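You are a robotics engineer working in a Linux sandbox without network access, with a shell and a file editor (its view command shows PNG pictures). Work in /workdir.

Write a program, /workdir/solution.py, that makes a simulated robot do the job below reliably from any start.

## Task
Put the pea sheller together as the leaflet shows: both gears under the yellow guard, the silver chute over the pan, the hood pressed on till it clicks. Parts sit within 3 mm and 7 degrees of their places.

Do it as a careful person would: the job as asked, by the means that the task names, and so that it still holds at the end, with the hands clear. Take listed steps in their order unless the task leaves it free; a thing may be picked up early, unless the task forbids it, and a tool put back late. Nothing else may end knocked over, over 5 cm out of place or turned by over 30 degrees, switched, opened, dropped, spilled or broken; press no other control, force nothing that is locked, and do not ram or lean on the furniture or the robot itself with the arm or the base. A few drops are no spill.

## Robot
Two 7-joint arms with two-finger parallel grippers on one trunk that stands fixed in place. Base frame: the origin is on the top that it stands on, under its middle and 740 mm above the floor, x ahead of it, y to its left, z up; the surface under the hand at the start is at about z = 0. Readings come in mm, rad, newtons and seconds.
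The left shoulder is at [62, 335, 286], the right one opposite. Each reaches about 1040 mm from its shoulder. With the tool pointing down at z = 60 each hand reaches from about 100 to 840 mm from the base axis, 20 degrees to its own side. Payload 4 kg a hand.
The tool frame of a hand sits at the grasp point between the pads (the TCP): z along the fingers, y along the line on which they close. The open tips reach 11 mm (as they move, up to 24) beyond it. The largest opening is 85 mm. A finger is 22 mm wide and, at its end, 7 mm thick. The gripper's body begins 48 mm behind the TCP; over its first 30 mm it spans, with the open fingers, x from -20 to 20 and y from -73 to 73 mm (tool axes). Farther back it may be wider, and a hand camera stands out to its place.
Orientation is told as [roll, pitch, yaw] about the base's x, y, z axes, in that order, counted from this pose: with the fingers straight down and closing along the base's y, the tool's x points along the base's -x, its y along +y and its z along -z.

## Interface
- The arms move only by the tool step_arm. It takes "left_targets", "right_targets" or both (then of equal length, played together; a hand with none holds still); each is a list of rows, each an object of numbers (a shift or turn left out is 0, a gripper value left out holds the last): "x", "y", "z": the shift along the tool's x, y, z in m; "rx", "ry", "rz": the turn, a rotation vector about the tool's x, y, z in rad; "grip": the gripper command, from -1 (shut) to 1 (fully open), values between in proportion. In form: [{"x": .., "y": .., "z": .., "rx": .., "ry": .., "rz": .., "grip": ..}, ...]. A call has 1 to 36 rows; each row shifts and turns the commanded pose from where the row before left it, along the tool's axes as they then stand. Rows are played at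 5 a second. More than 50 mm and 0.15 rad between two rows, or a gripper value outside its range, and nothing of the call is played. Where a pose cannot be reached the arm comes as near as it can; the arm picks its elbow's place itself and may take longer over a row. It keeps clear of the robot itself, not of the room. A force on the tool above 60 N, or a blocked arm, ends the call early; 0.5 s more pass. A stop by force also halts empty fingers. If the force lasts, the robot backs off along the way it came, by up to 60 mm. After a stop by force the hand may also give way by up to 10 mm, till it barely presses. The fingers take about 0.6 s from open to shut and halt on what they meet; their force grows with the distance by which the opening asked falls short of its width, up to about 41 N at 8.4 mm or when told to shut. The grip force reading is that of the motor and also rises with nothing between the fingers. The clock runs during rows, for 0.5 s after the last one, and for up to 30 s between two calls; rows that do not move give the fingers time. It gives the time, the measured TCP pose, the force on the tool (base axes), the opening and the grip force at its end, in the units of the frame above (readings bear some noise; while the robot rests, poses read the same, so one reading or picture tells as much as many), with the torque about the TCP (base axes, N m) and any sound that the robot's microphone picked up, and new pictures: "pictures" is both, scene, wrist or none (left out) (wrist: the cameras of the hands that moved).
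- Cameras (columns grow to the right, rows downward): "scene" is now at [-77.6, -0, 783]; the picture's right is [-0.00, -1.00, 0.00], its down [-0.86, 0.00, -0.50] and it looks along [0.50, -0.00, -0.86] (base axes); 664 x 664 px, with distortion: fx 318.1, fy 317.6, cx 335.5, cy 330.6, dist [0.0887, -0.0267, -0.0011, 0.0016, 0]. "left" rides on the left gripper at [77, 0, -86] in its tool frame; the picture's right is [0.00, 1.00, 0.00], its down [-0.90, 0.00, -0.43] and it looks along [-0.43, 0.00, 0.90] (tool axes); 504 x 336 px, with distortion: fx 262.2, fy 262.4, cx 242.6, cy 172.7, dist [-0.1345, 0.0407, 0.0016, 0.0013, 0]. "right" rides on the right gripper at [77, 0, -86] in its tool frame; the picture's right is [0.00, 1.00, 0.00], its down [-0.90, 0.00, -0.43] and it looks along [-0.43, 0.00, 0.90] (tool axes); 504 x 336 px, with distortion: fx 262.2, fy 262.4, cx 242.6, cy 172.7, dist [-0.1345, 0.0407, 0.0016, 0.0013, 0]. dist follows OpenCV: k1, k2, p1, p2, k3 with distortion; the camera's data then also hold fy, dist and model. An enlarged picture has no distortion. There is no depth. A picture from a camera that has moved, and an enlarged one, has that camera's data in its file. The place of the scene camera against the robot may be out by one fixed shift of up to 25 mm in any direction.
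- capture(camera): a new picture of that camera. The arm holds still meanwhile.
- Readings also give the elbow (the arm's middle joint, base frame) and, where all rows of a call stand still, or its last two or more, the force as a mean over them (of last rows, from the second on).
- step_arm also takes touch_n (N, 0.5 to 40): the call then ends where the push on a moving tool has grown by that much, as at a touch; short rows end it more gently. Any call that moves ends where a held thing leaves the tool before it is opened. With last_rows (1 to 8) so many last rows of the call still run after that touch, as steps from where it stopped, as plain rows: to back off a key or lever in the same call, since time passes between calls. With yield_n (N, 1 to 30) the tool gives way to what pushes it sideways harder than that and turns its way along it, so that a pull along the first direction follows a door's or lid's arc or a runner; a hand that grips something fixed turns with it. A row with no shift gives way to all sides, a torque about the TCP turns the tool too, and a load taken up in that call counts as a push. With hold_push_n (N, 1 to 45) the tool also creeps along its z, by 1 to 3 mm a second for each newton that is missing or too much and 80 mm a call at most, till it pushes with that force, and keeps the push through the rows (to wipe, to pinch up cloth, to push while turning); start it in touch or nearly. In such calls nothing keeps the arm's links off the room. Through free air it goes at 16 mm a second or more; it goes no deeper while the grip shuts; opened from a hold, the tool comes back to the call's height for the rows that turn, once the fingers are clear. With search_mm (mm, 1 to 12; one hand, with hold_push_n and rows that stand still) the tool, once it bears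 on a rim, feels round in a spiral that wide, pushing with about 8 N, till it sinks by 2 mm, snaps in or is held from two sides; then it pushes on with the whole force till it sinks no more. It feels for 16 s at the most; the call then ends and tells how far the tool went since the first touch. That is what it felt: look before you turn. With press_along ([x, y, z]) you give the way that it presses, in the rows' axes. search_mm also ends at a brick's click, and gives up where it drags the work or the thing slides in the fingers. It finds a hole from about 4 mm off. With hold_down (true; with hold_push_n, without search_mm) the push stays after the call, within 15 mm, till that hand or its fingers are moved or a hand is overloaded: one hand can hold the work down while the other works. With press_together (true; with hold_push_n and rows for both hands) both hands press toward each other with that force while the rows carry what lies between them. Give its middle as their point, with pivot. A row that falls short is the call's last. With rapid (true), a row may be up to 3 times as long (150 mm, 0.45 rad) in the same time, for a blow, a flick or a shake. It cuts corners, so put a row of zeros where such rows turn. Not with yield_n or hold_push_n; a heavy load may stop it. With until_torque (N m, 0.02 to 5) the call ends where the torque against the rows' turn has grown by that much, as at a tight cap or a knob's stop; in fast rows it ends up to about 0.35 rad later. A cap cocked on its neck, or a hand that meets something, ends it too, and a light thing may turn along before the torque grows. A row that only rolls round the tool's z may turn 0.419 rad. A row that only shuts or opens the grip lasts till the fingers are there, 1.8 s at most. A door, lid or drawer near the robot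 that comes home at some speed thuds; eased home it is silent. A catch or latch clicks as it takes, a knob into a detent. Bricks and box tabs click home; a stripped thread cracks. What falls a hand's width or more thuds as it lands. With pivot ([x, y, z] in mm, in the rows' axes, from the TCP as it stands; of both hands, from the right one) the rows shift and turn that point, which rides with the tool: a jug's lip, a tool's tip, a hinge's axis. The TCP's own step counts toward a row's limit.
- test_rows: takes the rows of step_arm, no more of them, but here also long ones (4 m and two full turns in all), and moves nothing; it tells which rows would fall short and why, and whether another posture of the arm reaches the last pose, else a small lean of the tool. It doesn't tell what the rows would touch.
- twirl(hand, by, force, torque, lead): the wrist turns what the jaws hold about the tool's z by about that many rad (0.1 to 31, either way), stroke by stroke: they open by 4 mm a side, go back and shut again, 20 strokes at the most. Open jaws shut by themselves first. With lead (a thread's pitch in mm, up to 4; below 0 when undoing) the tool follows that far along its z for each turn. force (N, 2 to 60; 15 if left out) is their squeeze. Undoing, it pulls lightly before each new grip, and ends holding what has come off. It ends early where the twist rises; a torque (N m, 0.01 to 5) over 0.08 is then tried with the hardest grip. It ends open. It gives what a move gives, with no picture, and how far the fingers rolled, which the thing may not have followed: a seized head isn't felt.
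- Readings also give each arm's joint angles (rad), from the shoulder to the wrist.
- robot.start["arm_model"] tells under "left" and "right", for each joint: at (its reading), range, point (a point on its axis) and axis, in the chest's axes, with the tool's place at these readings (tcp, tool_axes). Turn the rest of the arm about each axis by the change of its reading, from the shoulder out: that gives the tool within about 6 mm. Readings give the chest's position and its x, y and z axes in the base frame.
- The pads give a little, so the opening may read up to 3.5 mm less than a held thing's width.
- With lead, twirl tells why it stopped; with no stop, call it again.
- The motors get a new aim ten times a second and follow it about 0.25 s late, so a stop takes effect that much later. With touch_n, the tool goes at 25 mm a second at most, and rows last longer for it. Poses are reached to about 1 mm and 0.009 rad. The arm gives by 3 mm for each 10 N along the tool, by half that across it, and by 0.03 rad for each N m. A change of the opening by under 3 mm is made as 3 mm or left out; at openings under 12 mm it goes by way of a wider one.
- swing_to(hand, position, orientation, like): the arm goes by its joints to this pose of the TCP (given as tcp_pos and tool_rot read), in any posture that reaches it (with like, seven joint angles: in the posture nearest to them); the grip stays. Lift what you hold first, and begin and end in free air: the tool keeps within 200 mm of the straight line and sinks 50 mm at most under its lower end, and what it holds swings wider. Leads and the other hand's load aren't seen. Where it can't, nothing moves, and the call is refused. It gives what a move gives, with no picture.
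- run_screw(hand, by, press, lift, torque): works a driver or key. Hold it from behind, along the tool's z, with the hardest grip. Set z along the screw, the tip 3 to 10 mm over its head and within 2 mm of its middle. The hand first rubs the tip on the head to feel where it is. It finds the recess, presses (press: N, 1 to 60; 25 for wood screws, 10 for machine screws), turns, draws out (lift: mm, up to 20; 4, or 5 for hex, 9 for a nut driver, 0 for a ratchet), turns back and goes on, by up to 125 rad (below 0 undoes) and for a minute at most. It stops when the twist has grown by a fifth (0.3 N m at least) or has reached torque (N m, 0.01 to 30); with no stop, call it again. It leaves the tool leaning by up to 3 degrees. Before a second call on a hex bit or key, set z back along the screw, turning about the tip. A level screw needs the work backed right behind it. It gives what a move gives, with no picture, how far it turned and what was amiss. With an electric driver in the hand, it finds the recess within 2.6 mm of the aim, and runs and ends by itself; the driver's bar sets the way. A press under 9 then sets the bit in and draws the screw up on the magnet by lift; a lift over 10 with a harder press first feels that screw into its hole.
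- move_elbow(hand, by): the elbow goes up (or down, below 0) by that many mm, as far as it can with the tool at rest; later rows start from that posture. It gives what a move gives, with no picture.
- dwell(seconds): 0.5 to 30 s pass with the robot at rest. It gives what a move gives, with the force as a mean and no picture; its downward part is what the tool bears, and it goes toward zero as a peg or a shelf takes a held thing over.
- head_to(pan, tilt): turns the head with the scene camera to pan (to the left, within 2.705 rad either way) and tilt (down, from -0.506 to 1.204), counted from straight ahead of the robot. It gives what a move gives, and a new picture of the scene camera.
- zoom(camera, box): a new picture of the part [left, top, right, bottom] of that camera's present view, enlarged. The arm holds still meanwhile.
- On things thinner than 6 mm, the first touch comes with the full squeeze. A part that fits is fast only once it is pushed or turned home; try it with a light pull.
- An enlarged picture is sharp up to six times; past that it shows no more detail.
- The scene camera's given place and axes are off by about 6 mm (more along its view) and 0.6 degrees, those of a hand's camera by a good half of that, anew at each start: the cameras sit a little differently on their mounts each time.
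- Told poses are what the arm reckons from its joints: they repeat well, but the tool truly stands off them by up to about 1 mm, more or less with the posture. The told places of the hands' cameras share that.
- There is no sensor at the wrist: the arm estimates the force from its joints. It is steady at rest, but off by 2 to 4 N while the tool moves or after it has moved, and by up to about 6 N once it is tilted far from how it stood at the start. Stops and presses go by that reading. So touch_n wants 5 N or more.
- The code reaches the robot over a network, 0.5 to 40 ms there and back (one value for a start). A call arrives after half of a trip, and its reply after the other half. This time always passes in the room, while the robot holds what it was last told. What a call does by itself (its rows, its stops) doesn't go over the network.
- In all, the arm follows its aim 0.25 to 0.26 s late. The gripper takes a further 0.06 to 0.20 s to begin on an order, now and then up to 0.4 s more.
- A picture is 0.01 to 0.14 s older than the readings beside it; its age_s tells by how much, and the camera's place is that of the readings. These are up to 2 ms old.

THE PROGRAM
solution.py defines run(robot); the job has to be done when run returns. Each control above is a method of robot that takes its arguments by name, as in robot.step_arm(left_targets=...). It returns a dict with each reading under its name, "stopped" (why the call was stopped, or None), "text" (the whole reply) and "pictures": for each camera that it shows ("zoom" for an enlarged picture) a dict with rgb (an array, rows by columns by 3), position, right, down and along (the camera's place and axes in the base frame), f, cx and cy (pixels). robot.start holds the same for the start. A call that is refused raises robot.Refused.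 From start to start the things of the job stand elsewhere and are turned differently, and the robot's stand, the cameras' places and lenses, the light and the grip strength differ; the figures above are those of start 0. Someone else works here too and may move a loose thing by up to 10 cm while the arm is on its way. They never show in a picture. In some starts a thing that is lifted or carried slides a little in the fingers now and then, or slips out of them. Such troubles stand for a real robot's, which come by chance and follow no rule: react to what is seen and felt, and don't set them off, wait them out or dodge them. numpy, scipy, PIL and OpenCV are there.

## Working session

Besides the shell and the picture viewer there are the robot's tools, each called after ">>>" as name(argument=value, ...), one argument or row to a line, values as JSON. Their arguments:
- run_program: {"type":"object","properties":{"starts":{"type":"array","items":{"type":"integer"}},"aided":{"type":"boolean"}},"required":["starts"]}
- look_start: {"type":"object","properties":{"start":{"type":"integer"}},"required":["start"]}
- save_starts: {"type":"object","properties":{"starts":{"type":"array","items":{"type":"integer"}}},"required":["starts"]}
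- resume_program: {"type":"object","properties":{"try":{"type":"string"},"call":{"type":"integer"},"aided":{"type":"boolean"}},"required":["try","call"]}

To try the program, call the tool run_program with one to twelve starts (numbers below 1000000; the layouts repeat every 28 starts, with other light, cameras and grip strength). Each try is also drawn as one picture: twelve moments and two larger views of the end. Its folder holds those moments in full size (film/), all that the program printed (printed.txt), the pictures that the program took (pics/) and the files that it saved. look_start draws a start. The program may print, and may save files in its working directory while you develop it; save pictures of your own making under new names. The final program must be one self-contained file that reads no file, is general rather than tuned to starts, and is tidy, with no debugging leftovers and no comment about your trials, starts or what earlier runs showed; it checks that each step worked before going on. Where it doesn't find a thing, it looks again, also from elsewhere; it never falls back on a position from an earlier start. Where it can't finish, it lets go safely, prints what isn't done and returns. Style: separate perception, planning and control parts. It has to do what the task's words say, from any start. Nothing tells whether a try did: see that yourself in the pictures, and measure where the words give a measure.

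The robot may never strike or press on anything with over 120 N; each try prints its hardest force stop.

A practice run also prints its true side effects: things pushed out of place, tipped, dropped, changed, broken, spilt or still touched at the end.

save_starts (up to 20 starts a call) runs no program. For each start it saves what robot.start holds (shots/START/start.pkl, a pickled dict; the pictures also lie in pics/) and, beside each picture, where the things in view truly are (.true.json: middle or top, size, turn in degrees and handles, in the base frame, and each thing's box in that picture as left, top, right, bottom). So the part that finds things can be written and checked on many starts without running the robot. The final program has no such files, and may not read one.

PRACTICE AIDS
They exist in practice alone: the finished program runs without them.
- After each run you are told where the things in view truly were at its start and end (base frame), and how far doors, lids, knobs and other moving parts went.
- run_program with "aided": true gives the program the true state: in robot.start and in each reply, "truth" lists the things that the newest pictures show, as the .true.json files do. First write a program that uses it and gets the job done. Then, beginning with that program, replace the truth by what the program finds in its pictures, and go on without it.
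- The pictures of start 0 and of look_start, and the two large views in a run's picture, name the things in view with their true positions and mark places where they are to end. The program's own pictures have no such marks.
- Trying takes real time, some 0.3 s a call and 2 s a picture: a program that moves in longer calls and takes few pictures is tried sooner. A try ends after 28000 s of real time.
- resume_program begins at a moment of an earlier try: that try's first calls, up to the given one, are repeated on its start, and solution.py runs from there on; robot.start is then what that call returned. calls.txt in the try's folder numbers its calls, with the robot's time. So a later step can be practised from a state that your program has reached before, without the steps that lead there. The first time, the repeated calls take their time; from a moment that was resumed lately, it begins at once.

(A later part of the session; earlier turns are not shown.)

```bash
cd /workdir; cat src/20_kit.py
```

```text
# =============================================================================================
# The kit: drawings of the parts and of the hand, and the leaflet's steps
# =============================================================================================
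# The frame's x runs from the gears to the crank and its y away from the pan; its origin is on
# the table between the cheeks. Each part is drawn as it sits in the frame.

SIDES = (-1, 1)
BOARD_TOP = 17.8
POST_TOP = 147.0
HALF_TURN = planar(0, 0, np.pi)


def rim(x, y, z, wall, chamfer, paint=None):
    """Four walls round the floor x by y, chamfered inside at the top."""
    def section(at, side):
        return [(at, z[0]), (at + side * wall, z[0]), (at + side * wall, z[1]),
                (at + side * chamfer, z[1]), (at, z[1] - 1.2 * chamfer)]
    return ([Prism(1, section(at, side), y[0] - wall, y[1] + wall, paint=paint) for at, side in zip(x, SIDES)]
            + [Prism(0, section(at, side), x[0] - wall, x[1] + wall, paint=paint) for at, side in zip(y, SIDES)])


def draw_frame():
    prisms = [box((-114, 114), (-124.2, 73.8), (0, 17.3)),
              *rim((-29.3, 29.3), (-112.6, -23.9), (17.3, 24), 3.75, 1.1),
              box((-88.8, -52), (-27, 27), (63.7, 72), 'shade'),
              *rim((-84, -59.3), (-21.4, 21.4), (72, 80), 2.95, 1.25, 'shade')]
    post = [(11.1, 85.6), (21.9, 85.6), (21.9, 146.7), (13.5, 146.7), (11.1, 142.6)]
    pocket = [(29.1, 85.6), (37, 85.6), (37, 105.6), (31, 105.6), (29.1, 102.7)]
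    stop = [(52, 79.4), (55.9, 79.4), (55.9, 101.5), (52.6, 101.5), (52, 100)]
    for s in SIDES:
        prisms.append(Prism(0, [(-46, 17.3), (46, 17.3), (37, 85.6), (-37, 85.6)], s * 40.1, s * 52, paint='shade'))
        for t in SIDES:
            prisms += [Prism(0, flipped(post, t), s * 40.1, s * 52, paint='shade'),
                       Prism(0, flipped(pocket, t), s * 40.1, s * 52, paint='shade'),
                       Prism(1, flipped(stop, s), t * 21.9, t * 35.9, paint='shade')]
    return Shape(prisms, 2.5, 'wood')


def draw_block(paint, height, groove_above, groove_below):
    cheek = [(9.54, 0), (10.64, 1.26), (10.64, height - 1.26), (9.54, height)]
    cheek += [(5.98, height), (4.45, height - 1.63)] if groove_above else [(4.45, height)]
    cheek += [(4.45, 1.63), (5.98, 0)] if groove_below else [(4.45, 0)]
    flange = [(6.48, 1.93), (7.7, 0), (9.44, 0), (9.44, height), (7.7, height), (6.48, height - 1.93)]
    return Shape([box((-9.44, 9.44), (-4.45, 4.45), (4.46 * groove_below, height - 4.46 * groove_above))]
                 + [Prism(0, flipped(cheek, s), -9.44, 9.44) for s in SIDES]
                 + [Prism(1, flipped(flange, t), s * 9.54, s * 14.33) for s in SIDES for t in SIDES], 1, paint)


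def draw_chute(paint, bar, floor, wall):
    return Shape([box((-51.4, 51.4), bar, (0, 17.6)), Prism(0, floor, -25.1, 25.1)]
                 + [Prism(0, wall, s * 25.1, s * 28) for s in SIDES], 2, paint)


def draw_roller(crank):
    prisms = [rod(12.9, -34, 34), rod(11.9, -76, -66.9, paint='silver'),
              rod(4, -66.9, 66.5 if crank else 59, paint='silver')]
    if crank:
        prisms += [box((66.5, 72.3), (-6, 6), (-59.2, 6.7), 'shade'), rod(8.5, 73.6, 107.5, (0, -53.4), paint='shade')]
    return Shape(prisms, 2, 'red')


def draw_pan():
    def octagon(x, y, cut):
        half = [(-x, y - cut), (cut - x, y), (x - cut, y), (x, y - cut)]
        return np.vstack([half, flipped(half, -1, -1)])
    outer, inner = octagon(28.5, 43.6, 3), octagon(26.85, 41.95, 2)
    walls = [Prism(2, [outer[k - 1], outer[k], inner[k], inner[k - 1]], 1, 33.9) for k in range(8)]
    return Shape([Prism(2, inner, 0, 1.6), *walls], 2, 'white')


def draw_guard():
    return Shape([box((-11.85, 11.85), (-20.85, 20.85), (72, 74.7)), box((-11.85, -9.15), (-20.85, 20.85), (0, 72))]
                 + [box((-9.15, 11.85), (s * 18.15, s * 20.85), (0, 72)) for s in SIDES],
                 1.5, 'yellow', shade=box((-10, 11), (-19, 19), (-1, 73)))


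def draw_hood():
    skirt = [(23.55, 0), (26.1, 0), (26.1, 11), (22.2, 11), (22.2, 3)]
    tab = [(36, 1), (38.2, 1), (39.56, 4), (39.56, 11), (36, 11)]
    handle = [(-4.4, 15.45), (4.4, 15.45), (4.4, 29.3), (2.7, 31), (-2.7, 31), (-4.4, 29.3)]
    return Shape([box((-59, 59), (-26.2, 26.2), (11, 15.45)), Prism(0, handle, -20.25, 20.25)]
                 + [Prism(0, flipped(skirt, s), -57.2, 57.2) for s in SIDES]
                 + [Prism(1, flipped(tab, s), t * 15.2, t * 21.5) for s in SIDES for t in SIDES], 2, 'green')


def draw_rest():
    return Shape([box((-60, 60), (-24, 24), (0, 8))]
                 + [box((s * 42, s * 50), (-12, 12), (8, 27)) for s in SIDES], 2.5, 'wood')


def draw_leaflet():
    return Shape([Prism(0, [(-96.5, 0), (54.5, 261.5), (56, 260.5), (-95, 0)], -210, 210),
                  box((-210, 210), (-95, 96.5), (0, 1.5)),
                  Prism(0, [(96.5, 1.5), (-20, 1.5), (-20, 128), (22, 201)], -70, 70)], 8, 'white')


@dataclass(eq=False)
class Pinch:
    """A way to hold a part between the pads."""
    point: tuple            # the middle between the pads
    axis: np.ndarray        # the line on which they close
    width: float
    depth: float            # how far the tips reach below the point
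    skews: tuple = (0,)     # turns against the part that the closing jaws undo
    cost: float = 0.0


@dataclass(eq=False)
class Kind:
    name: str
    shape: Shape
    count: int = 1
    pinches: tuple = ()
    twins: tuple = (np.eye(4),)     # turns that leave it looking the same
    downs: tuple = ()               # the directions in its own axes that can point down, the usual one first
    squeeze: float = 9.0            # how much narrower than the part the jaws are set

    def __post_init__(self):
        self.downs = self.downs or self._stable_downs()

    def _stable_downs(self):
        hull, middle = ConvexHull(self.shape.verts), self.shape.skin.mean(0)
        downs = [-Z]
        for *normal, offset in hull.equations:
            normal = np.array(normal)
            if any(normal @ twin[:3, :3] @ down > .99 for down in downs for twin in self.twins):
                continue
            flat = rotation_between(normal, Z)[:2]
            foot = ConvexHull(self.shape.verts[np.abs(self.shape.verts @ normal + offset) < .2] @ flat.T)
            if np.max(foot.equations @ np.r_[flat @ middle, 1]) < -2:
                downs.append(normal)
        return tuple(downs)

    def resting(self, down, x, y, yaw, floor=0.0):
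        """Its pose when it lies that side down with its middle over x, y."""
        rotation = turn(Z * yaw) @ rotation_between(down, -Z)
        middle = rotation @ self.shape.middle
        return pose((x - middle[0], y - middle[1], floor + np.max(self.shape.verts @ down)), rotation)

    def readiness(self, down):
        """1 for a side down from which it can go into the frame as it lies, and less the more it has to be turned."""
        return 1.0 if self is CRANK else max(-twin[2, :3] @ down for twin in self.twins)

    def down_of(self, at):
        """The nearest of its resting directions to a pose, and the twin of the pose that lies so."""
        return max(((down, at @ twin) for down in self.downs for twin in self.twins),
                   key=lambda pair: -pair[1][2, :3] @ pair[0])


def block_kind(name, paint, height, groove_above, groove_below, depth):
    middle = (0, 0, height / 2)
    twins = [np.eye(4), HALF_TURN]
    if groove_above and groove_below:
        twins += [twin @ pose((0, 0, height), turn(X * np.pi)) for twin in twins]
    pinches = (Pinch(middle, X, 18.9, depth), Pinch(middle, X, 18.9, 7, cost=.3), Pinch(middle, Y, 28.7, 7, cost=1.5))
    return Kind(name, draw_block(paint, height, groove_above, groove_below), 2, pinches, tuple(twins))


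SKEWS = (0, -.2, .2, -.4, .4)
QUARTER_ROLLS = tuple(pose(rotation=turn(X * k * np.pi / 2)) for k in range(4))

FRAME = Kind('frame', draw_frame(), downs=(-Z,))
LEAFLET = Kind('leaflet', draw_leaflet(), downs=(-Z,))
REST = Kind('roller rest', draw_rest(), twins=(np.eye(4), HALF_TURN), downs=(-Z,))
PAN = Kind('pea pan', draw_pan(), 1, (Pinch((0, 0, 22), X, 57, 8),), (np.eye(4), HALF_TURN), squeeze=5)
BRONZE = block_kind('bronze bearing', 'yellow', 14, True, False, 3.8)
NYLON = block_kind('nylon bearing', 'white', 27, True, True, -1.5)
PRESSURE = block_kind('pressure block', 'black', 19.9, False, True, .5)
CRANK = Kind('crank roller', draw_roller(True), 1,
             (Pinch((0, 0, 0), Z, 26, 8, SKEWS[:3]),), downs=(unit(-Y - .082 * Z), unit(Y - .082 * Z)))
PLAIN = Kind('plain roller', draw_roller(False), 1,
             (Pinch((-8, 0, 0), Y, 26, 8, SKEWS), Pinch((-20, 0, 0), Y, 26, 8, cost=.5),
              Pinch((10, 0, 0), Y, 26, 8, cost=.5)), QUARTER_ROLLS, downs=(-Z,))
HULL = Kind('hull chute',
            draw_chute('red', (-31.45, -25.6), [(-31.45, 20.4), (-31.45, 17.6), (31.5, 0), (31.5, 3.2)],
                       [(-25.4, 0), (-25.4, 35.5), (31.5, 14.4), (31.5, 0)]),
            1, (Pinch((0, 0, 14), X, 56, 7),))
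FEED = Kind('feed chute',
            draw_chute('silver', (25.25, 31.2), [(31.2, 20.7), (31.2, 17.6), (-31.5, 28.8), (-31.5, 31.7)],
                       [(25.2, 0), (25.2, 35.7), (-31.5, 45.6), (-31.5, 30.8), (-16.7, 0)]),
            1, (Pinch((0, 0, 23), X, 56, 7),))
GUARD = Kind('gear guard', draw_guard(), 1,
             (Pinch((0, 0, 58), Y, 41.7, 7), Pinch((0, 0, 64), X, 23.7, 9, cost=2)), squeeze=6)
HOOD = Kind('hood', draw_hood(), 1,
            (Pinch((0, 0, 23), Y, 10.1, 4.8, SKEWS), Pinch((0, 0, 23), X, 44, 4.8, cost=1.5),
             Pinch((0, 0, 8), Y, 52.4, 5, cost=2.5)), (np.eye(4), HALF_TURN), squeeze=12)
PARTS = (HOOD, CRANK, HULL, PLAIN, GUARD, BRONZE, PAN, FEED, NYLON, PRESSURE)


@dataclass(eq=False)
class Step:
    """One part to set into the frame, straight down."""
    kind: Kind
    seat: tuple             # where its origin ends, in the frame's axes
    mouth: float            # the height of its origin when it is just clear of all that it passes
    drop: float = 0.0       # how far above its seat it is let go, where the fingers can't follow it down
    lean: float = .3        # how far from upright the hand may be that sets it
    turns: tuple = ()       # the ways round that it may sit, if they aren't its twins

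    def __post_init__(self):
        self.turns = self.turns or self.kind.twins


STEPS = (
    Step(PAN, (0, -68.3, BOARD_TOP), 26, lean=1.),
    *(Step(BRONZE, (46 * s, 0, 86), POST_TOP) for s in SIDES),
    Step(CRANK, (0, 0, 99.5), POST_TOP + 4, turns=QUARTER_ROLLS[1::2]),
    *(Step(NYLON, (46 * s, 0, 100), POST_TOP) for s in SIDES),
    Step(PLAIN, (0, 0, 126.5), POST_TOP + 4),
    *(Step(PRESSURE, (46 * s, 0, 127), POST_TOP, drop=5) for s in SIDES),
    Step(HULL, (0, 54, 86), POST_TOP),
    Step(FEED, (0, -53.8, 86), POST_TOP),
    Step(GUARD, (-71.7, 0, 72), 140),
    Step(HOOD, (0, 0, 139.5), POST_TOP, lean=.6),
)


def tip_reach(width):
    """How far the fingertips reach past the TCP at an opening."""
    return min(24.0, np.sqrt(57.15 ** 2 - (width / 2 - 4.9) ** 2) - 32.04) if width > 10 else 24.0


@functools.cache
def draw_hand(width):
    """The gripper with its camera, in the tool's axes, at an opening in whole mm."""
    tip, half = tip_reach(width), width / 2
    knuckle = 61 + width / 7
    prisms = [box((-20, 20), (-24, 24), (-60, -48)), box((-30, 30), (-42, 42), (-85, -60)),
              rod(46, -185, -85, axis=2), box((-57, -37), (-16, 16), (-122, -85)),
              box((40, 100), (-15, 15), (-120, -82)), box((35, 82), (-45, 45), (-178, -130))]
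    finger = [(half, tip), (half + 6.5, tip), (half + 13, tip - 8), (half + 14, tip - 37), (half, tip - 37)]
    links = [(half + 3, tip - 37), (half + 24, tip - 37), (half + 30, tip - 45), (knuckle, -62), (knuckle, -76),
             (20, -76), (8, -55)]
    for s in SIDES:
        corners = flipped(links, s)
        prisms += [Prism(0, flipped(finger, s), -11, 11), Prism(0, corners[ConvexHull(corners).vertices], -20, 20)]
    return Shape(prisms, 5)


HEAD_POST = Shape([rod(52, 0, 45, axis=2), box((-38, 38), (-30, 30), (45, 92)), box((-95, 78), (-26, 26), (90, 114)),
                   Prism(1, [(-20, 112), (18, 112), (-108, 690), (-142, 690)], -18, 18)], 12)
```

```bash
cd /workdir; cat src/30_perception.py
```

```text
# =============================================================================================
# Perception: finding the drawings in pictures
# =============================================================================================

SURE = .5       # the score from which a sighting counts


def ramp(value, zero, one):
    return np.clip((value - zero) / (one - zero), 0, 1)


def hues_of(rgb):
    """Logarithms of red against green, of blue against green and of the brightness."""
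    red, green, blue = np.moveaxis(rgb.astype(np.float32) + 4, -1, 0)
    return np.log(np.array([red / green, blue / green, (red + green + blue) / 3]))


def quartered(image):
    return cv2.resize(image, None, fx=1 / 4, fy=1 / 4, interpolation=cv2.INTER_AREA)


def grey(red, blue):
    return ramp(np.abs(red), .3, .18) * ramp(np.abs(blue + .04), .34, .22)


PAINTS = {
    'red': lambda red, blue, light: ramp(red, .2, .45) * ramp(red + blue, -.05, .2),
    'green': lambda red, blue, light: ramp(red, .06, -.06) * ramp(blue, .02, -.08),
    'yellow': lambda red, blue, light: ramp(blue, -.12, -.3) * ramp(red, -.08, .03) * ramp(red, .8, .6)
    * ramp(light, -1.5, -1),
    'wood': lambda red, blue, light: ramp(blue, -.1, -.22) * ramp(red, -.02, .08) * ramp(red, .7, .5),
    'white': lambda red, blue, light: grey(red, blue) * ramp(light, -1.1, -.6),
    'silver': lambda red, blue, light: grey(red, blue),
    'shade': lambda red, blue, light: np.ones_like(light),
    'black': lambda red, blue, light: grey(red, blue) * ramp(light, -.1, -.45),
}


class View:
    """A picture without distortion, the camera that took it, and the known bodies in it."""

    def __init__(self, rgb, f, middle, camera, hiders=(), light=None):
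        self.rgb, self.f, self.middle, self.camera = rgb, f, np.array(middle, float), camera
        self.hiders = list(hiders)
        self.light = np.median(hues_of(rgb[::8, ::8])[2]) if light is None else light
        self._paints = {}

    @property
    def eye(self):
        return self.camera[:3, 3]

    def pixels(self, points):
        local = apply(inverse(self.camera), points)
        return local[..., :2] / np.maximum(local[..., 2:], 1) * self.f + self.middle

    def points_at(self, pixels, on, normal=Z):
        """Where the pixels' rays meet the plane through the point 'on'."""
        rays = np.insert((pixels - self.middle) / self.f, 2, 1, axis=-1) @ self.camera[:3, :3].T
        return self.eye + rays * np.abs(((on - self.eye) @ normal) / (rays @ normal))[..., None]

    def grain(self, point):
        """Millimetres per pixel at a point."""
        return apply(inverse(self.camera), point)[2] / self.f

    def crop(self, point, radius, grain):
        """The view round a point, resampled to that many millimetres per pixel."""
        scale, half = self.grain(point) / grain, int(radius / grain)
        shift = half - self.pixels(point) * scale
        source = cv2.GaussianBlur(self.rgb, (0, 0), .45 / scale) if scale < .7 else self.rgb
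        rgb = cv2.warpAffine(source, np.c_[np.eye(2) * scale, shift], (2 * half + 1,) * 2,
                             borderMode=cv2.BORDER_REPLICATE)
        return View(rgb, self.f * scale, self.middle * scale + shift, self.camera, self.hiders, self.light)

    def shows(self, points):
        """Which points lie in the picture with nothing before them."""
        pixels = self.pixels(points)
        shown = np.all((pixels > 2) & (pixels < np.array(self.rgb.shape[1::-1]) - 3), axis=1)
        return shown & in_sight(points, self.eye, self.hiders)

    def tones(self):
        return cv2.GaussianBlur((255 * (self.rgb / 255) ** .7).astype(np.float32), (0, 0), .8)

    def hues(self):
        return hues_of(cv2.GaussianBlur(self.rgb, (0, 0), 1))

    def paint(self, name):
        """How well each pixel goes with a colour."""
        if name not in self._paints:
            self._paints[name] = PAINTS[name](self.hues[0], self.hues[1], self.hues[2] - self.light)
        return self._paints[name]

    def slopes(self):
        return [cv2.Sobel(self.tones, cv2.CV_32F, *order) / 8 for order in ((1, 0), (0, 1))]

    def texture(self):
        """The products xx, yy and xy of the sharp edges' unit normals, at a quarter of the size."""
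        right, down = self.slopes
        products = np.stack([np.sum(a * b, axis=2) for a, b in ((right, right), (down, down), (right, down))], axis=2)
        power = products[..., :1] + products[..., 1:2] + 1e-6
        return quartered(products / power * ramp(np.sqrt(power), 5, 14))

    def strokes(self):
        """For eight directions, how surely an edge that faces that way runs through or near each pixel."""
        right, down = self.slopes
        maps = []
        for angle in np.arange(8) * np.pi / 8:
            c, s = np.float32(np.cos(angle)), np.float32(np.sin(angle))
            across, along = np.linalg.norm(c * right + s * down, axis=2), np.linalg.norm(c * down - s * right, axis=2)
            line = np.zeros((3, 3), np.uint8)
            line[1 + round(s), 1 + round(c)] = line[1 - round(s), 1 - round(c)] = 1
            ridge = ramp(across - along, 1, 6) * (across >= cv2.dilate(across, line))
            maps.append(np.maximum.reduce([weight * cv2.dilate(ridge, np.ones((size, size), np.uint8))
                                           for size, weight in ((1, 1), (3, .75), (5, .25))]))
        return np.array(maps)


def in_sight(points, eye, bodies):
    """Which points none of the bodies hides from the eye."""
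    shown = np.ones(len(points), bool)
    rays = points - eye
    for body in bodies:
        nearest = np.clip(rays @ (body.centre - eye) / np.sum(rays * rays, axis=1), 0, 1)
        test = shown & (np.linalg.norm(eye + rays * nearest[:, None] - body.centre, axis=1) < body.shape.radius)
        if test.any():
            shown[test] = ~body.hides(points[test], eye, body.blur)
    return shown


def outline(view, shape, at, most):
    """The edge points of a shape that a view shows, their pixels, the directions across the edges there,
    and what share they are of all that face the camera."""
    points, tangents = shape.edges_seen(apply(inverse(at), view.eye), most)
    shown = view.shows(apply(at, points))
    pixels = view.pixels(apply(at, points[shown]))
    along = unit(view.pixels(apply(at, points[shown] + .5 * tangents[shown])) - pixels)
    return points[shown], pixels, along[:, ::-1] * (-1, 1), shown.sum() / max(len(shown), 1)


def painted(view, shape, at, most):
    """For each colour of a shape, the pixels at which a view should show it."""
    points, paints = shape.skin_seen(apply(inverse(at), view.eye), most)
    points = apply(at, points)
    shown = view.shows(points)
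    pixels = np.round(view.pixels(points)).astype(int)
    groups = {name: pixels[shown & (paints == name)] for name in shape.paints}
    return {name: group for name, group in groups.items() if len(group) > 3}


def nearest_edges(view, pixels, across, reach):
    """How far across each pixel the best edge within reach lies, and how clear it is."""
    steps = np.arange(-reach - 2, reach + 3)
    lines = pixels[:, None] + across[:, None] * steps[:, None]
    profile = 0
    for side in range(-2, 3):
        at = (lines + side * across[:, None, ::-1] * (1, -1)).astype(np.float32)
        profile += cv2.remap(view.tones, at[..., 0], at[..., 1], cv2.INTER_LINEAR, borderMode=cv2.BORDER_REPLICATE) / 5
    slope = np.linalg.norm(profile[:, 2:] - profile[:, :-2], axis=2) / 2
    middle = slope[:, 1:-1]
    peaks = (middle >= slope[:, :-2]) & (middle > slope[:, 2:]) & (middle > 2)
    merit = peaks * np.sqrt(middle) * np.exp(-.5 * (steps[2:-2] / (.6 * reach)) ** 2)
    rows, best = np.arange(len(pixels)), merit.argmax(axis=1)
    before, peak, after = (slope[rows, best + k] for k in range(3))
    offsets = steps[2:-2][best] + .5 * (before - after) / np.minimum(before - 2 * peak + after, -1e-6)
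    found = merit[rows, best] > 0
    return np.where(found, offsets, 0), found * np.minimum(peak / 8, 1)


def adjust(shape, views, placing, spread, reaches, start=0):
    """The unknowns x that best lay the shape, at the pose placing(x, view), onto the edges in all views.
    The unknowns are expected near zero, within their spread."""
    spread = np.array(spread, float)
    x = np.zeros(len(spread)) + start
    for reach in reaches:
        matches, weights, scales = [], [], []
        for view in views:
            at = placing(x, view)
            points, pixels, across, _ = outline(view, shape, at, 900)
            if len(points):
                span = max(2, int(reach / view.grain(apply(at, shape.middle))))
                offsets, clearness = nearest_edges(view, pixels, across, span)
                matches.append((view, points, pixels + across * offsets[:, None], across))
                weights.append(clearness)
                scales.append(np.full(len(points), .4 * span))
        if not matches:
            break

        def misses(trial):
            return np.concatenate([np.sum((view.pixels(apply(placing(trial, view), points)) - targets) * across, axis=1)
                                   for view, points, targets, across in matches])
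        miss, weights, scales = misses(x), np.concatenate(weights), np.concatenate(scales)
        slopes = np.array([(misses(x + probe / 1000) - miss) * 1000 for probe in np.diag(spread)]).T
        step = np.zeros(len(x))
        for _ in range(6):
            trusted = slopes.T * weights / (1 + ((miss + slopes @ step) / scales) ** 2) ** 2 / 2
            step = np.linalg.solve(trusted @ slopes + np.eye(len(x)), -trusted @ miss - x / spread)
        x = x + step * spread
    return x


@dataclass(eq=False)
class Sighting:
    pose: np.ndarray
    score: float = 0.0
    shown: float = 0.0


def judge(view, shape, at):
    """How well a shape at a pose accounts for what the view shows there."""
    _, pixels, across, shown = outline(view, shape, at, 600)
    colours = [view.paint(name)[spots[:, 1], spots[:, 0]].mean() for name, spots in painted(view, shape, at, 80).items()]
    if len(pixels) < 12 or not colours:
        return Sighting(at)
    slack = np.hypot(.7, .35 / view.grain(apply(at, shape.middle)))
    offsets, clearness = nearest_edges(view, pixels, across, int(2 * slack + 1))
    edges = np.mean(ramp(clearness, .1, .6) * np.exp(-.5 * (offsets / slack) ** 2))
    return Sighting(at, edges * ramp(min(colours), 0, .65) * ramp(shown, .05, .3), shown)


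def refine(view, shape, guess, spread, reach, axes=np.eye(3)):
    """Fit a shape that is near a guess; spread bounds the shifts and turns of its middle in the given axes."""
    pivot = pose(apply(guess, shape.middle), axes)
    rest = inverse(pivot) @ guess
    finest = np.clip(2.5 * view.grain(pivot[:3, 3]), .5, reach)
    x = adjust(shape, [view], lambda x, _: pivot @ nudge(x) @ rest, spread, np.geomspace(reach, finest, 6))
    return judge(view, shape, pivot @ nudge(x) @ rest)


def coarse_grain(shape):
    return max(.75, shape.radius / 40)


def turn_steps(shape, span):
    """Angles up to span either way, close enough together for a search."""
    count = int(np.ceil(span * shape.radius / (2.8 * coarse_grain(shape))))
    return np.arange(-count, count + 1) * span / max(count, 1)


def locate(view, shape, guesses, reach, spread, axes=np.eye(3)):
    """The best sighting of a shape within reach (across and down the picture) of any of the guesses, which
    share about one middle. They are slid in the plane of the first two axes; the best few are then fitted."""
    middle, grain = apply(guesses[0], shape.middle), coarse_grain(shape)
    size = np.linalg.norm(shape.verts - shape.middle, axis=1).max()
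    patch = view.crop(middle, 1.3 * size + np.max(reach) + 6 * grain, grain)
    span = (np.ones(2) * reach / grain).astype(int)

    def slide(maps, pixels, *first):
        windows = sliding_window_view(maps, 2 * span[::-1] + 1, axis=(-2, -1))
        column, row = np.clip(np.round(pixels).astype(int) - span, 0, len(patch.rgb) - 2 * span - 1).T
        return windows[(*first, row, column)].sum(axis=0) / (len(pixels) + 4)
    ranked = []
    for guess in guesses:
        _, pixels, across, _ = outline(patch, shape, guess, 260)
        colours = [slide(patch.paint(name), spots) for name, spots in painted(patch, shape, guess, 40).items()]
        if len(pixels) > 10 and colours:
            facing = np.round(np.arctan2(across[:, 1], across[:, 0]) * 8 / np.pi).astype(int) % 8
            merit = slide(patch.strokes, pixels, facing) * (.3 + np.mean(colours, axis=0))
            shift = np.array(np.unravel_index(merit.argmax(), merit.shape)[::-1]) - span
            start = apply(guess, shape.middle)
            moved = patch.points_at(patch.pixels(start) + shift, start, axes[:, 2]) - start
            ranked.append((merit.max(), shifted(guess, moved)))
    ranked.sort(key=lambda entry: -entry[0])
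    best, tried = Sighting(guesses[0]), []
    for merit, guess in ranked:
        if len(tried) == 4 or merit < max(.3, .82 * ranked[0][0]):
            break
        if all(angle_between(guess, other) > .2 or gap_between(guess, other) > 3 * grain for other in tried):
            tried.append(guess)
            best = max(best, refine(view, shape, guess, spread, 2.8 * grain, axes), key=lambda seen: seen.score)
    return best


def lying_spread(kind):
    """How far a thing may be off its resting pose: rollers may lean on something, and the frame is first seen
    by a camera whose height is still in doubt."""
    if kind is FRAME:
        return 15, 15, 15, .0003, .0003, .2
    return (10, 10, 4, .06, .06, .2) if kind in (PLAIN, CRANK) else (10, 10, .5, .005, .005, .2)


def grounded(view, kind, seen):
    """A sighting, slid along the line of sight onto the table or the board if it all but rests there."""
    down, twin = kind.down_of(seen.pose)
    middle = apply(seen.pose, kind.shape.middle)
    level = turned_about(seen.pose, middle, rotvec_of(rotation_between(twin[:3, :3] @ down, -Z)))
    lift = min(np.array([0, BOARD_TOP]) - apply(level, kind.shape.verts)[:, 2].min(), key=abs)
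    if kind is FRAME or abs(lift) > 5 or angle_between(level, seen.pose) > .09:
        return seen
    ray = middle - view.eye
    return Sighting(shifted(level, ray * lift / ray[2]), seen.score, seen.shown)


def likelihood(kind, seen):
    """A sighting's score, less something where the part would be lying in an unusual way."""
    return seen.score - .14 * (kind.readiness(kind.down_of(seen.pose)[0]) < .99)


def locate_lying(view, kind, point, reach, downs, floor):
    """Look for a kind of thing near a point, lying any way round with one of these sides down."""
    sightings = []
    for _, group in itertools.groupby(downs, lambda down: kind.readiness(down) > .99):
        guesses = []
        for down in group:
            alike = sum(down @ twin[:3, :3] @ down > .99 for twin in kind.twins)
            middle = view.points_at(view.pixels(point), apply(kind.resting(down, 0, 0, 0, floor), kind.shape.middle))
            guesses += [kind.resting(down, *middle[:2], yaw, floor)
                        for yaw in turn_steps(kind.shape, np.pi / alike)[1:]]
        sightings.append(locate(view, kind.shape, guesses, reach, lying_spread(kind)))
    return grounded(view, kind, max(sightings, key=lambda seen: likelihood(kind, seen)))


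def blobs(view, kind, floor, allowed, most):
    """Points over a floor where the view shows unexplained corners in a kind's colour, the likeliest first."""
    shape = kind.shape
    height = apply(kind.resting(kind.downs[0], 0, 0, 0, floor), shape.middle)
    grain = view.grain(view.points_at(np.array(view.rgb.shape[1::-1]) / 2, height))
    size = min(shape.step * np.sqrt(shape.paints[shape.paint].sum()), 1.2 * shape.radius) / grain / 4
    colour, texture = quartered(view.paint(shape.paint)), view.texture
    rows, columns = np.nonzero(cv2.dilate(texture.sum(axis=2), np.ones((9, 9), np.uint8)) > .05)
    points = view.points_at(np.c_[columns, rows] * 4 + 1.5, Z * (floor + 1))
    free = np.zeros_like(colour)
    free[rows, columns] = allowed(points) & in_sight(points, view.eye, view.hiders)
    xx, yy, xy = np.moveaxis(cv2.GaussianBlur(texture * free[..., None], (0, 0), size / 2), -1, 0)
    corners = np.maximum(xx + yy - np.hypot(xx - yy, 2 * xy), 0)
    likely = np.sqrt(corners * size) * cv2.GaussianBlur(colour * free, (0, 0), size / 2.5)
    peaks = (likely >= cv2.dilate(likely, np.ones((int(size) | 3,) * 2, np.uint8))) & (likely > .12)
    rows, columns = np.nonzero(peaks)
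    order = np.argsort(-likely[rows, columns])[:most]
    return view.points_at(np.c_[columns, rows][order] * 4 + 1.5, height)


def discover(view, kind, count, allowed, downs, floor=0.0):
    """The poses of up to so many things of a kind that the view shows and that aren't known yet."""
    sightings, found = [], []
    for point in blobs(view, kind, floor, allowed, count + 5):
        sightings.append(locate_lying(view, kind, point, 7 + .35 * kind.shape.radius, downs, floor))
        if sum(seen.score > SURE + .15 for seen in sightings) == count:
            break
    for seen in sorted(sightings, key=lambda seen: -seen.score):
        if len(found) < count and judge(view, kind.shape, seen.pose).score > SURE:
            found.append(seen.pose)
            view.hiders.append(Body(kind.shape, seen.pose, 3))
    return found


def discover_leaflet(view, allowed):
    """The leaflet's pose, or None. Its sheet is found as a patch of printed paper, and then fitted by its border."""
    blank = cv2.morphologyEx(cv2.blur(view.rgb, (3, 3)), cv2.MORPH_CLOSE, np.ones((35, 35), np.uint8))
    red, blue, light = hues_of(quartered(blank))
    ink = cv2.GaussianBlur(ramp(light - hues_of(quartered(view.rgb))[2], .05, .15), (0, 0), 4)
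    paper = np.pad(grey(red, blue) * ramp(light - view.light, .15, .35) * ramp(blue - np.median(blue), -.02, -.07)
                   * ramp(ink, .05, .2), 1)
    corners = LEAFLET.shape.prisms[0].verts[[0, 1, 4]]
    across, up = (grid.reshape(-1, 1) for grid in np.meshgrid(*[np.linspace(-.06, 1.06, 10)] * 2))
    sheet = corners[0] + across * (corners[2] - corners[0]) + up * (corners[1] - corners[0])
    inside = ((np.abs(across - .5) < .5) & (np.abs(up - .5) < .5))[:, 0]
    weights = np.where(inside, 1 / inside.sum(), -1 / (~inside).sum())

    def paper_at(points):
        column, row = np.moveaxis(np.clip(view.pixels(points) / 4 + 1, 0, np.array(paper.shape[::-1]) - 1), -1, 0)
        return paper[row.astype(int), column.astype(int)]
    spots = np.stack(np.meshgrid(np.arange(0, 1100, 15.), np.arange(-800, 800, 15.), 0.), axis=-1).reshape(-1, 3)
    spots = spots[allowed(spots) & (paper_at(spots + Z * sheet[:, 2].mean()) > .3)]
    if not len(spots):
        return None
    yaws = np.arange(90) * np.pi / 45
    merits = np.array([paper_at(spots[:, None] + apply(planar(0, 0, yaw), sheet)) @ weights for yaw in yaws])
    if merits.max() < .6:
        return None
    yaw, spot = np.unravel_index(merits.argmax(), merits.shape)
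    blank = View(blank, view.f, view.middle, view.camera, view.hiders, view.light)
    return refine(blank, LEAFLET.shape, planar(*spots[spot, :2], yaws[yaw]), (15, 15, .1, 3e-4, 3e-4, .05), 14).pose


def lookalikes(kind, at):
    """The pose, and those that a poor view may have taken for it."""
    if kind is GUARD:
        return [at, at @ pose(kind.shape.centre) @ HALF_TURN @ pose(-kind.shape.centre)]
    if kind is CRANK:
        return [at, at @ pose(rotation=turn(X * (np.pi + np.sign(at[2, 1]) * .164)))]
    return [at]


def turned_about(at, point, rotvec):
    return pose(point, turn(rotvec)) @ pose(-point) @ at


def locate_near(view, kind, at, reach):
    """Look for a lying thing that was last seen at a pose."""
    middle = apply(at, kind.shape.middle)
    guesses = [turned_about(alike, middle, Z * yaw) for alike in lookalikes(kind, at)
               for yaw in turn_steps(kind.shape, .3)]
    return grounded(view, kind, locate(view, kind.shape, guesses, reach, lying_spread(kind)))


def locate_held(view, kind, tool, grip):
    """Look for a part between the pads, where it may have slid or swung since it was at 'grip' in the tool's axes."""
    axes, pads = tool[:3, :3], apply(tool, 16 * Z)
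    alikes = lookalikes(kind, tool @ grip) if kind is GUARD else [tool @ grip]

    def within(swing, slides):
        guesses = [shifted(turned_about(alike, pads, axes[:, 1] * angle), axes[:, 2] * slide)
                   for alike in alikes for angle in turn_steps(kind.shape, swing) for slide in slides]
        return locate(view, kind.shape, guesses, (1.5, 4 + 14 * swing), (3, .4, 3, .015, .1, .015), axes)
    near, far = within(.07, (0, 2)), within(.45, (0, -3, 3, 6, 9))
    return far if far.score > near.score + .02 + .3 * angle_between(far.pose, near.pose) else near


def locate_seated(view, kind, seat):
    """Look for a part at its seat or, if it isn't plainly there, caught above it. A crank may still be swinging."""
    shape = PLAIN.shape if kind is CRANK else kind.shape
    spread = (1, 1, 1, .02, .02, .02)
    home = refine(view, shape, seat, spread, 2)
    caught = locate(view, shape, [shifted(seat, Z * height) for height in range(4, 65, 4)], 3, spread)
    return caught if caught.score > home.score + .15 else home


def calibrate(views, frame, spread):
    """The frame's pose, and the hand camera's error on its mount, from that camera's views of the frame."""
    spread, corners = np.r_[spread, 3.5, 3.5, 3.5, .008, .008, .008], thinned(FRAME.shape.verts, 20)
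    rough = [(view, locate_near(view, FRAME, frame, 18)) for view in views]

    def placing(x, view):
        return view.camera @ inverse(nudge(x[6:])) @ inverse(view.camera) @ frame @ nudge(x[:6])

    def misses(x):
        gaps = [view.pixels(apply(placing(x, view), corners)) - view.pixels(apply(seen.pose, corners))
                for view, seen in rough if seen.score > SURE]
        return np.r_[np.ravel(gaps) / 3, x / spread]
    start = least_squares(misses, np.zeros(12), x_scale=spread).x
    x = adjust(FRAME.shape, views, placing, spread, (3, 2.5, 2, 1.5, 1, 1, .7), start)
    score = np.mean([judge(view, FRAME.shape, placing(x, view)).score for view in views])
    return frame @ nudge(x[:6]), nudge(x[6:]), score


def stitched(tiles):
    """One view from enlarged pictures that a camera took from one place."""
    f = max(tile.f for tile in tiles)
    corners = [(np.array([(0, 0), tile.rgb.shape[1::-1]]) - tile.middle) * f / tile.f for tile in tiles]
    lo, hi = np.min(corners, axis=(0, 1)), np.max(corners, axis=(0, 1))
    rgb = np.zeros((*(hi - lo).astype(int)[::-1], 3), np.uint8)
    for tile in tiles:
        scale = f / tile.f
        cv2.warpAffine(tile.rgb, np.c_[np.eye(2) * scale, -lo - scale * tile.middle], rgb.shape[1::-1], rgb,
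                       cv2.INTER_CUBIC, cv2.BORDER_TRANSPARENT)
    return View(rgb, f, -lo, tiles[0].camera, tiles[0].hiders)
```

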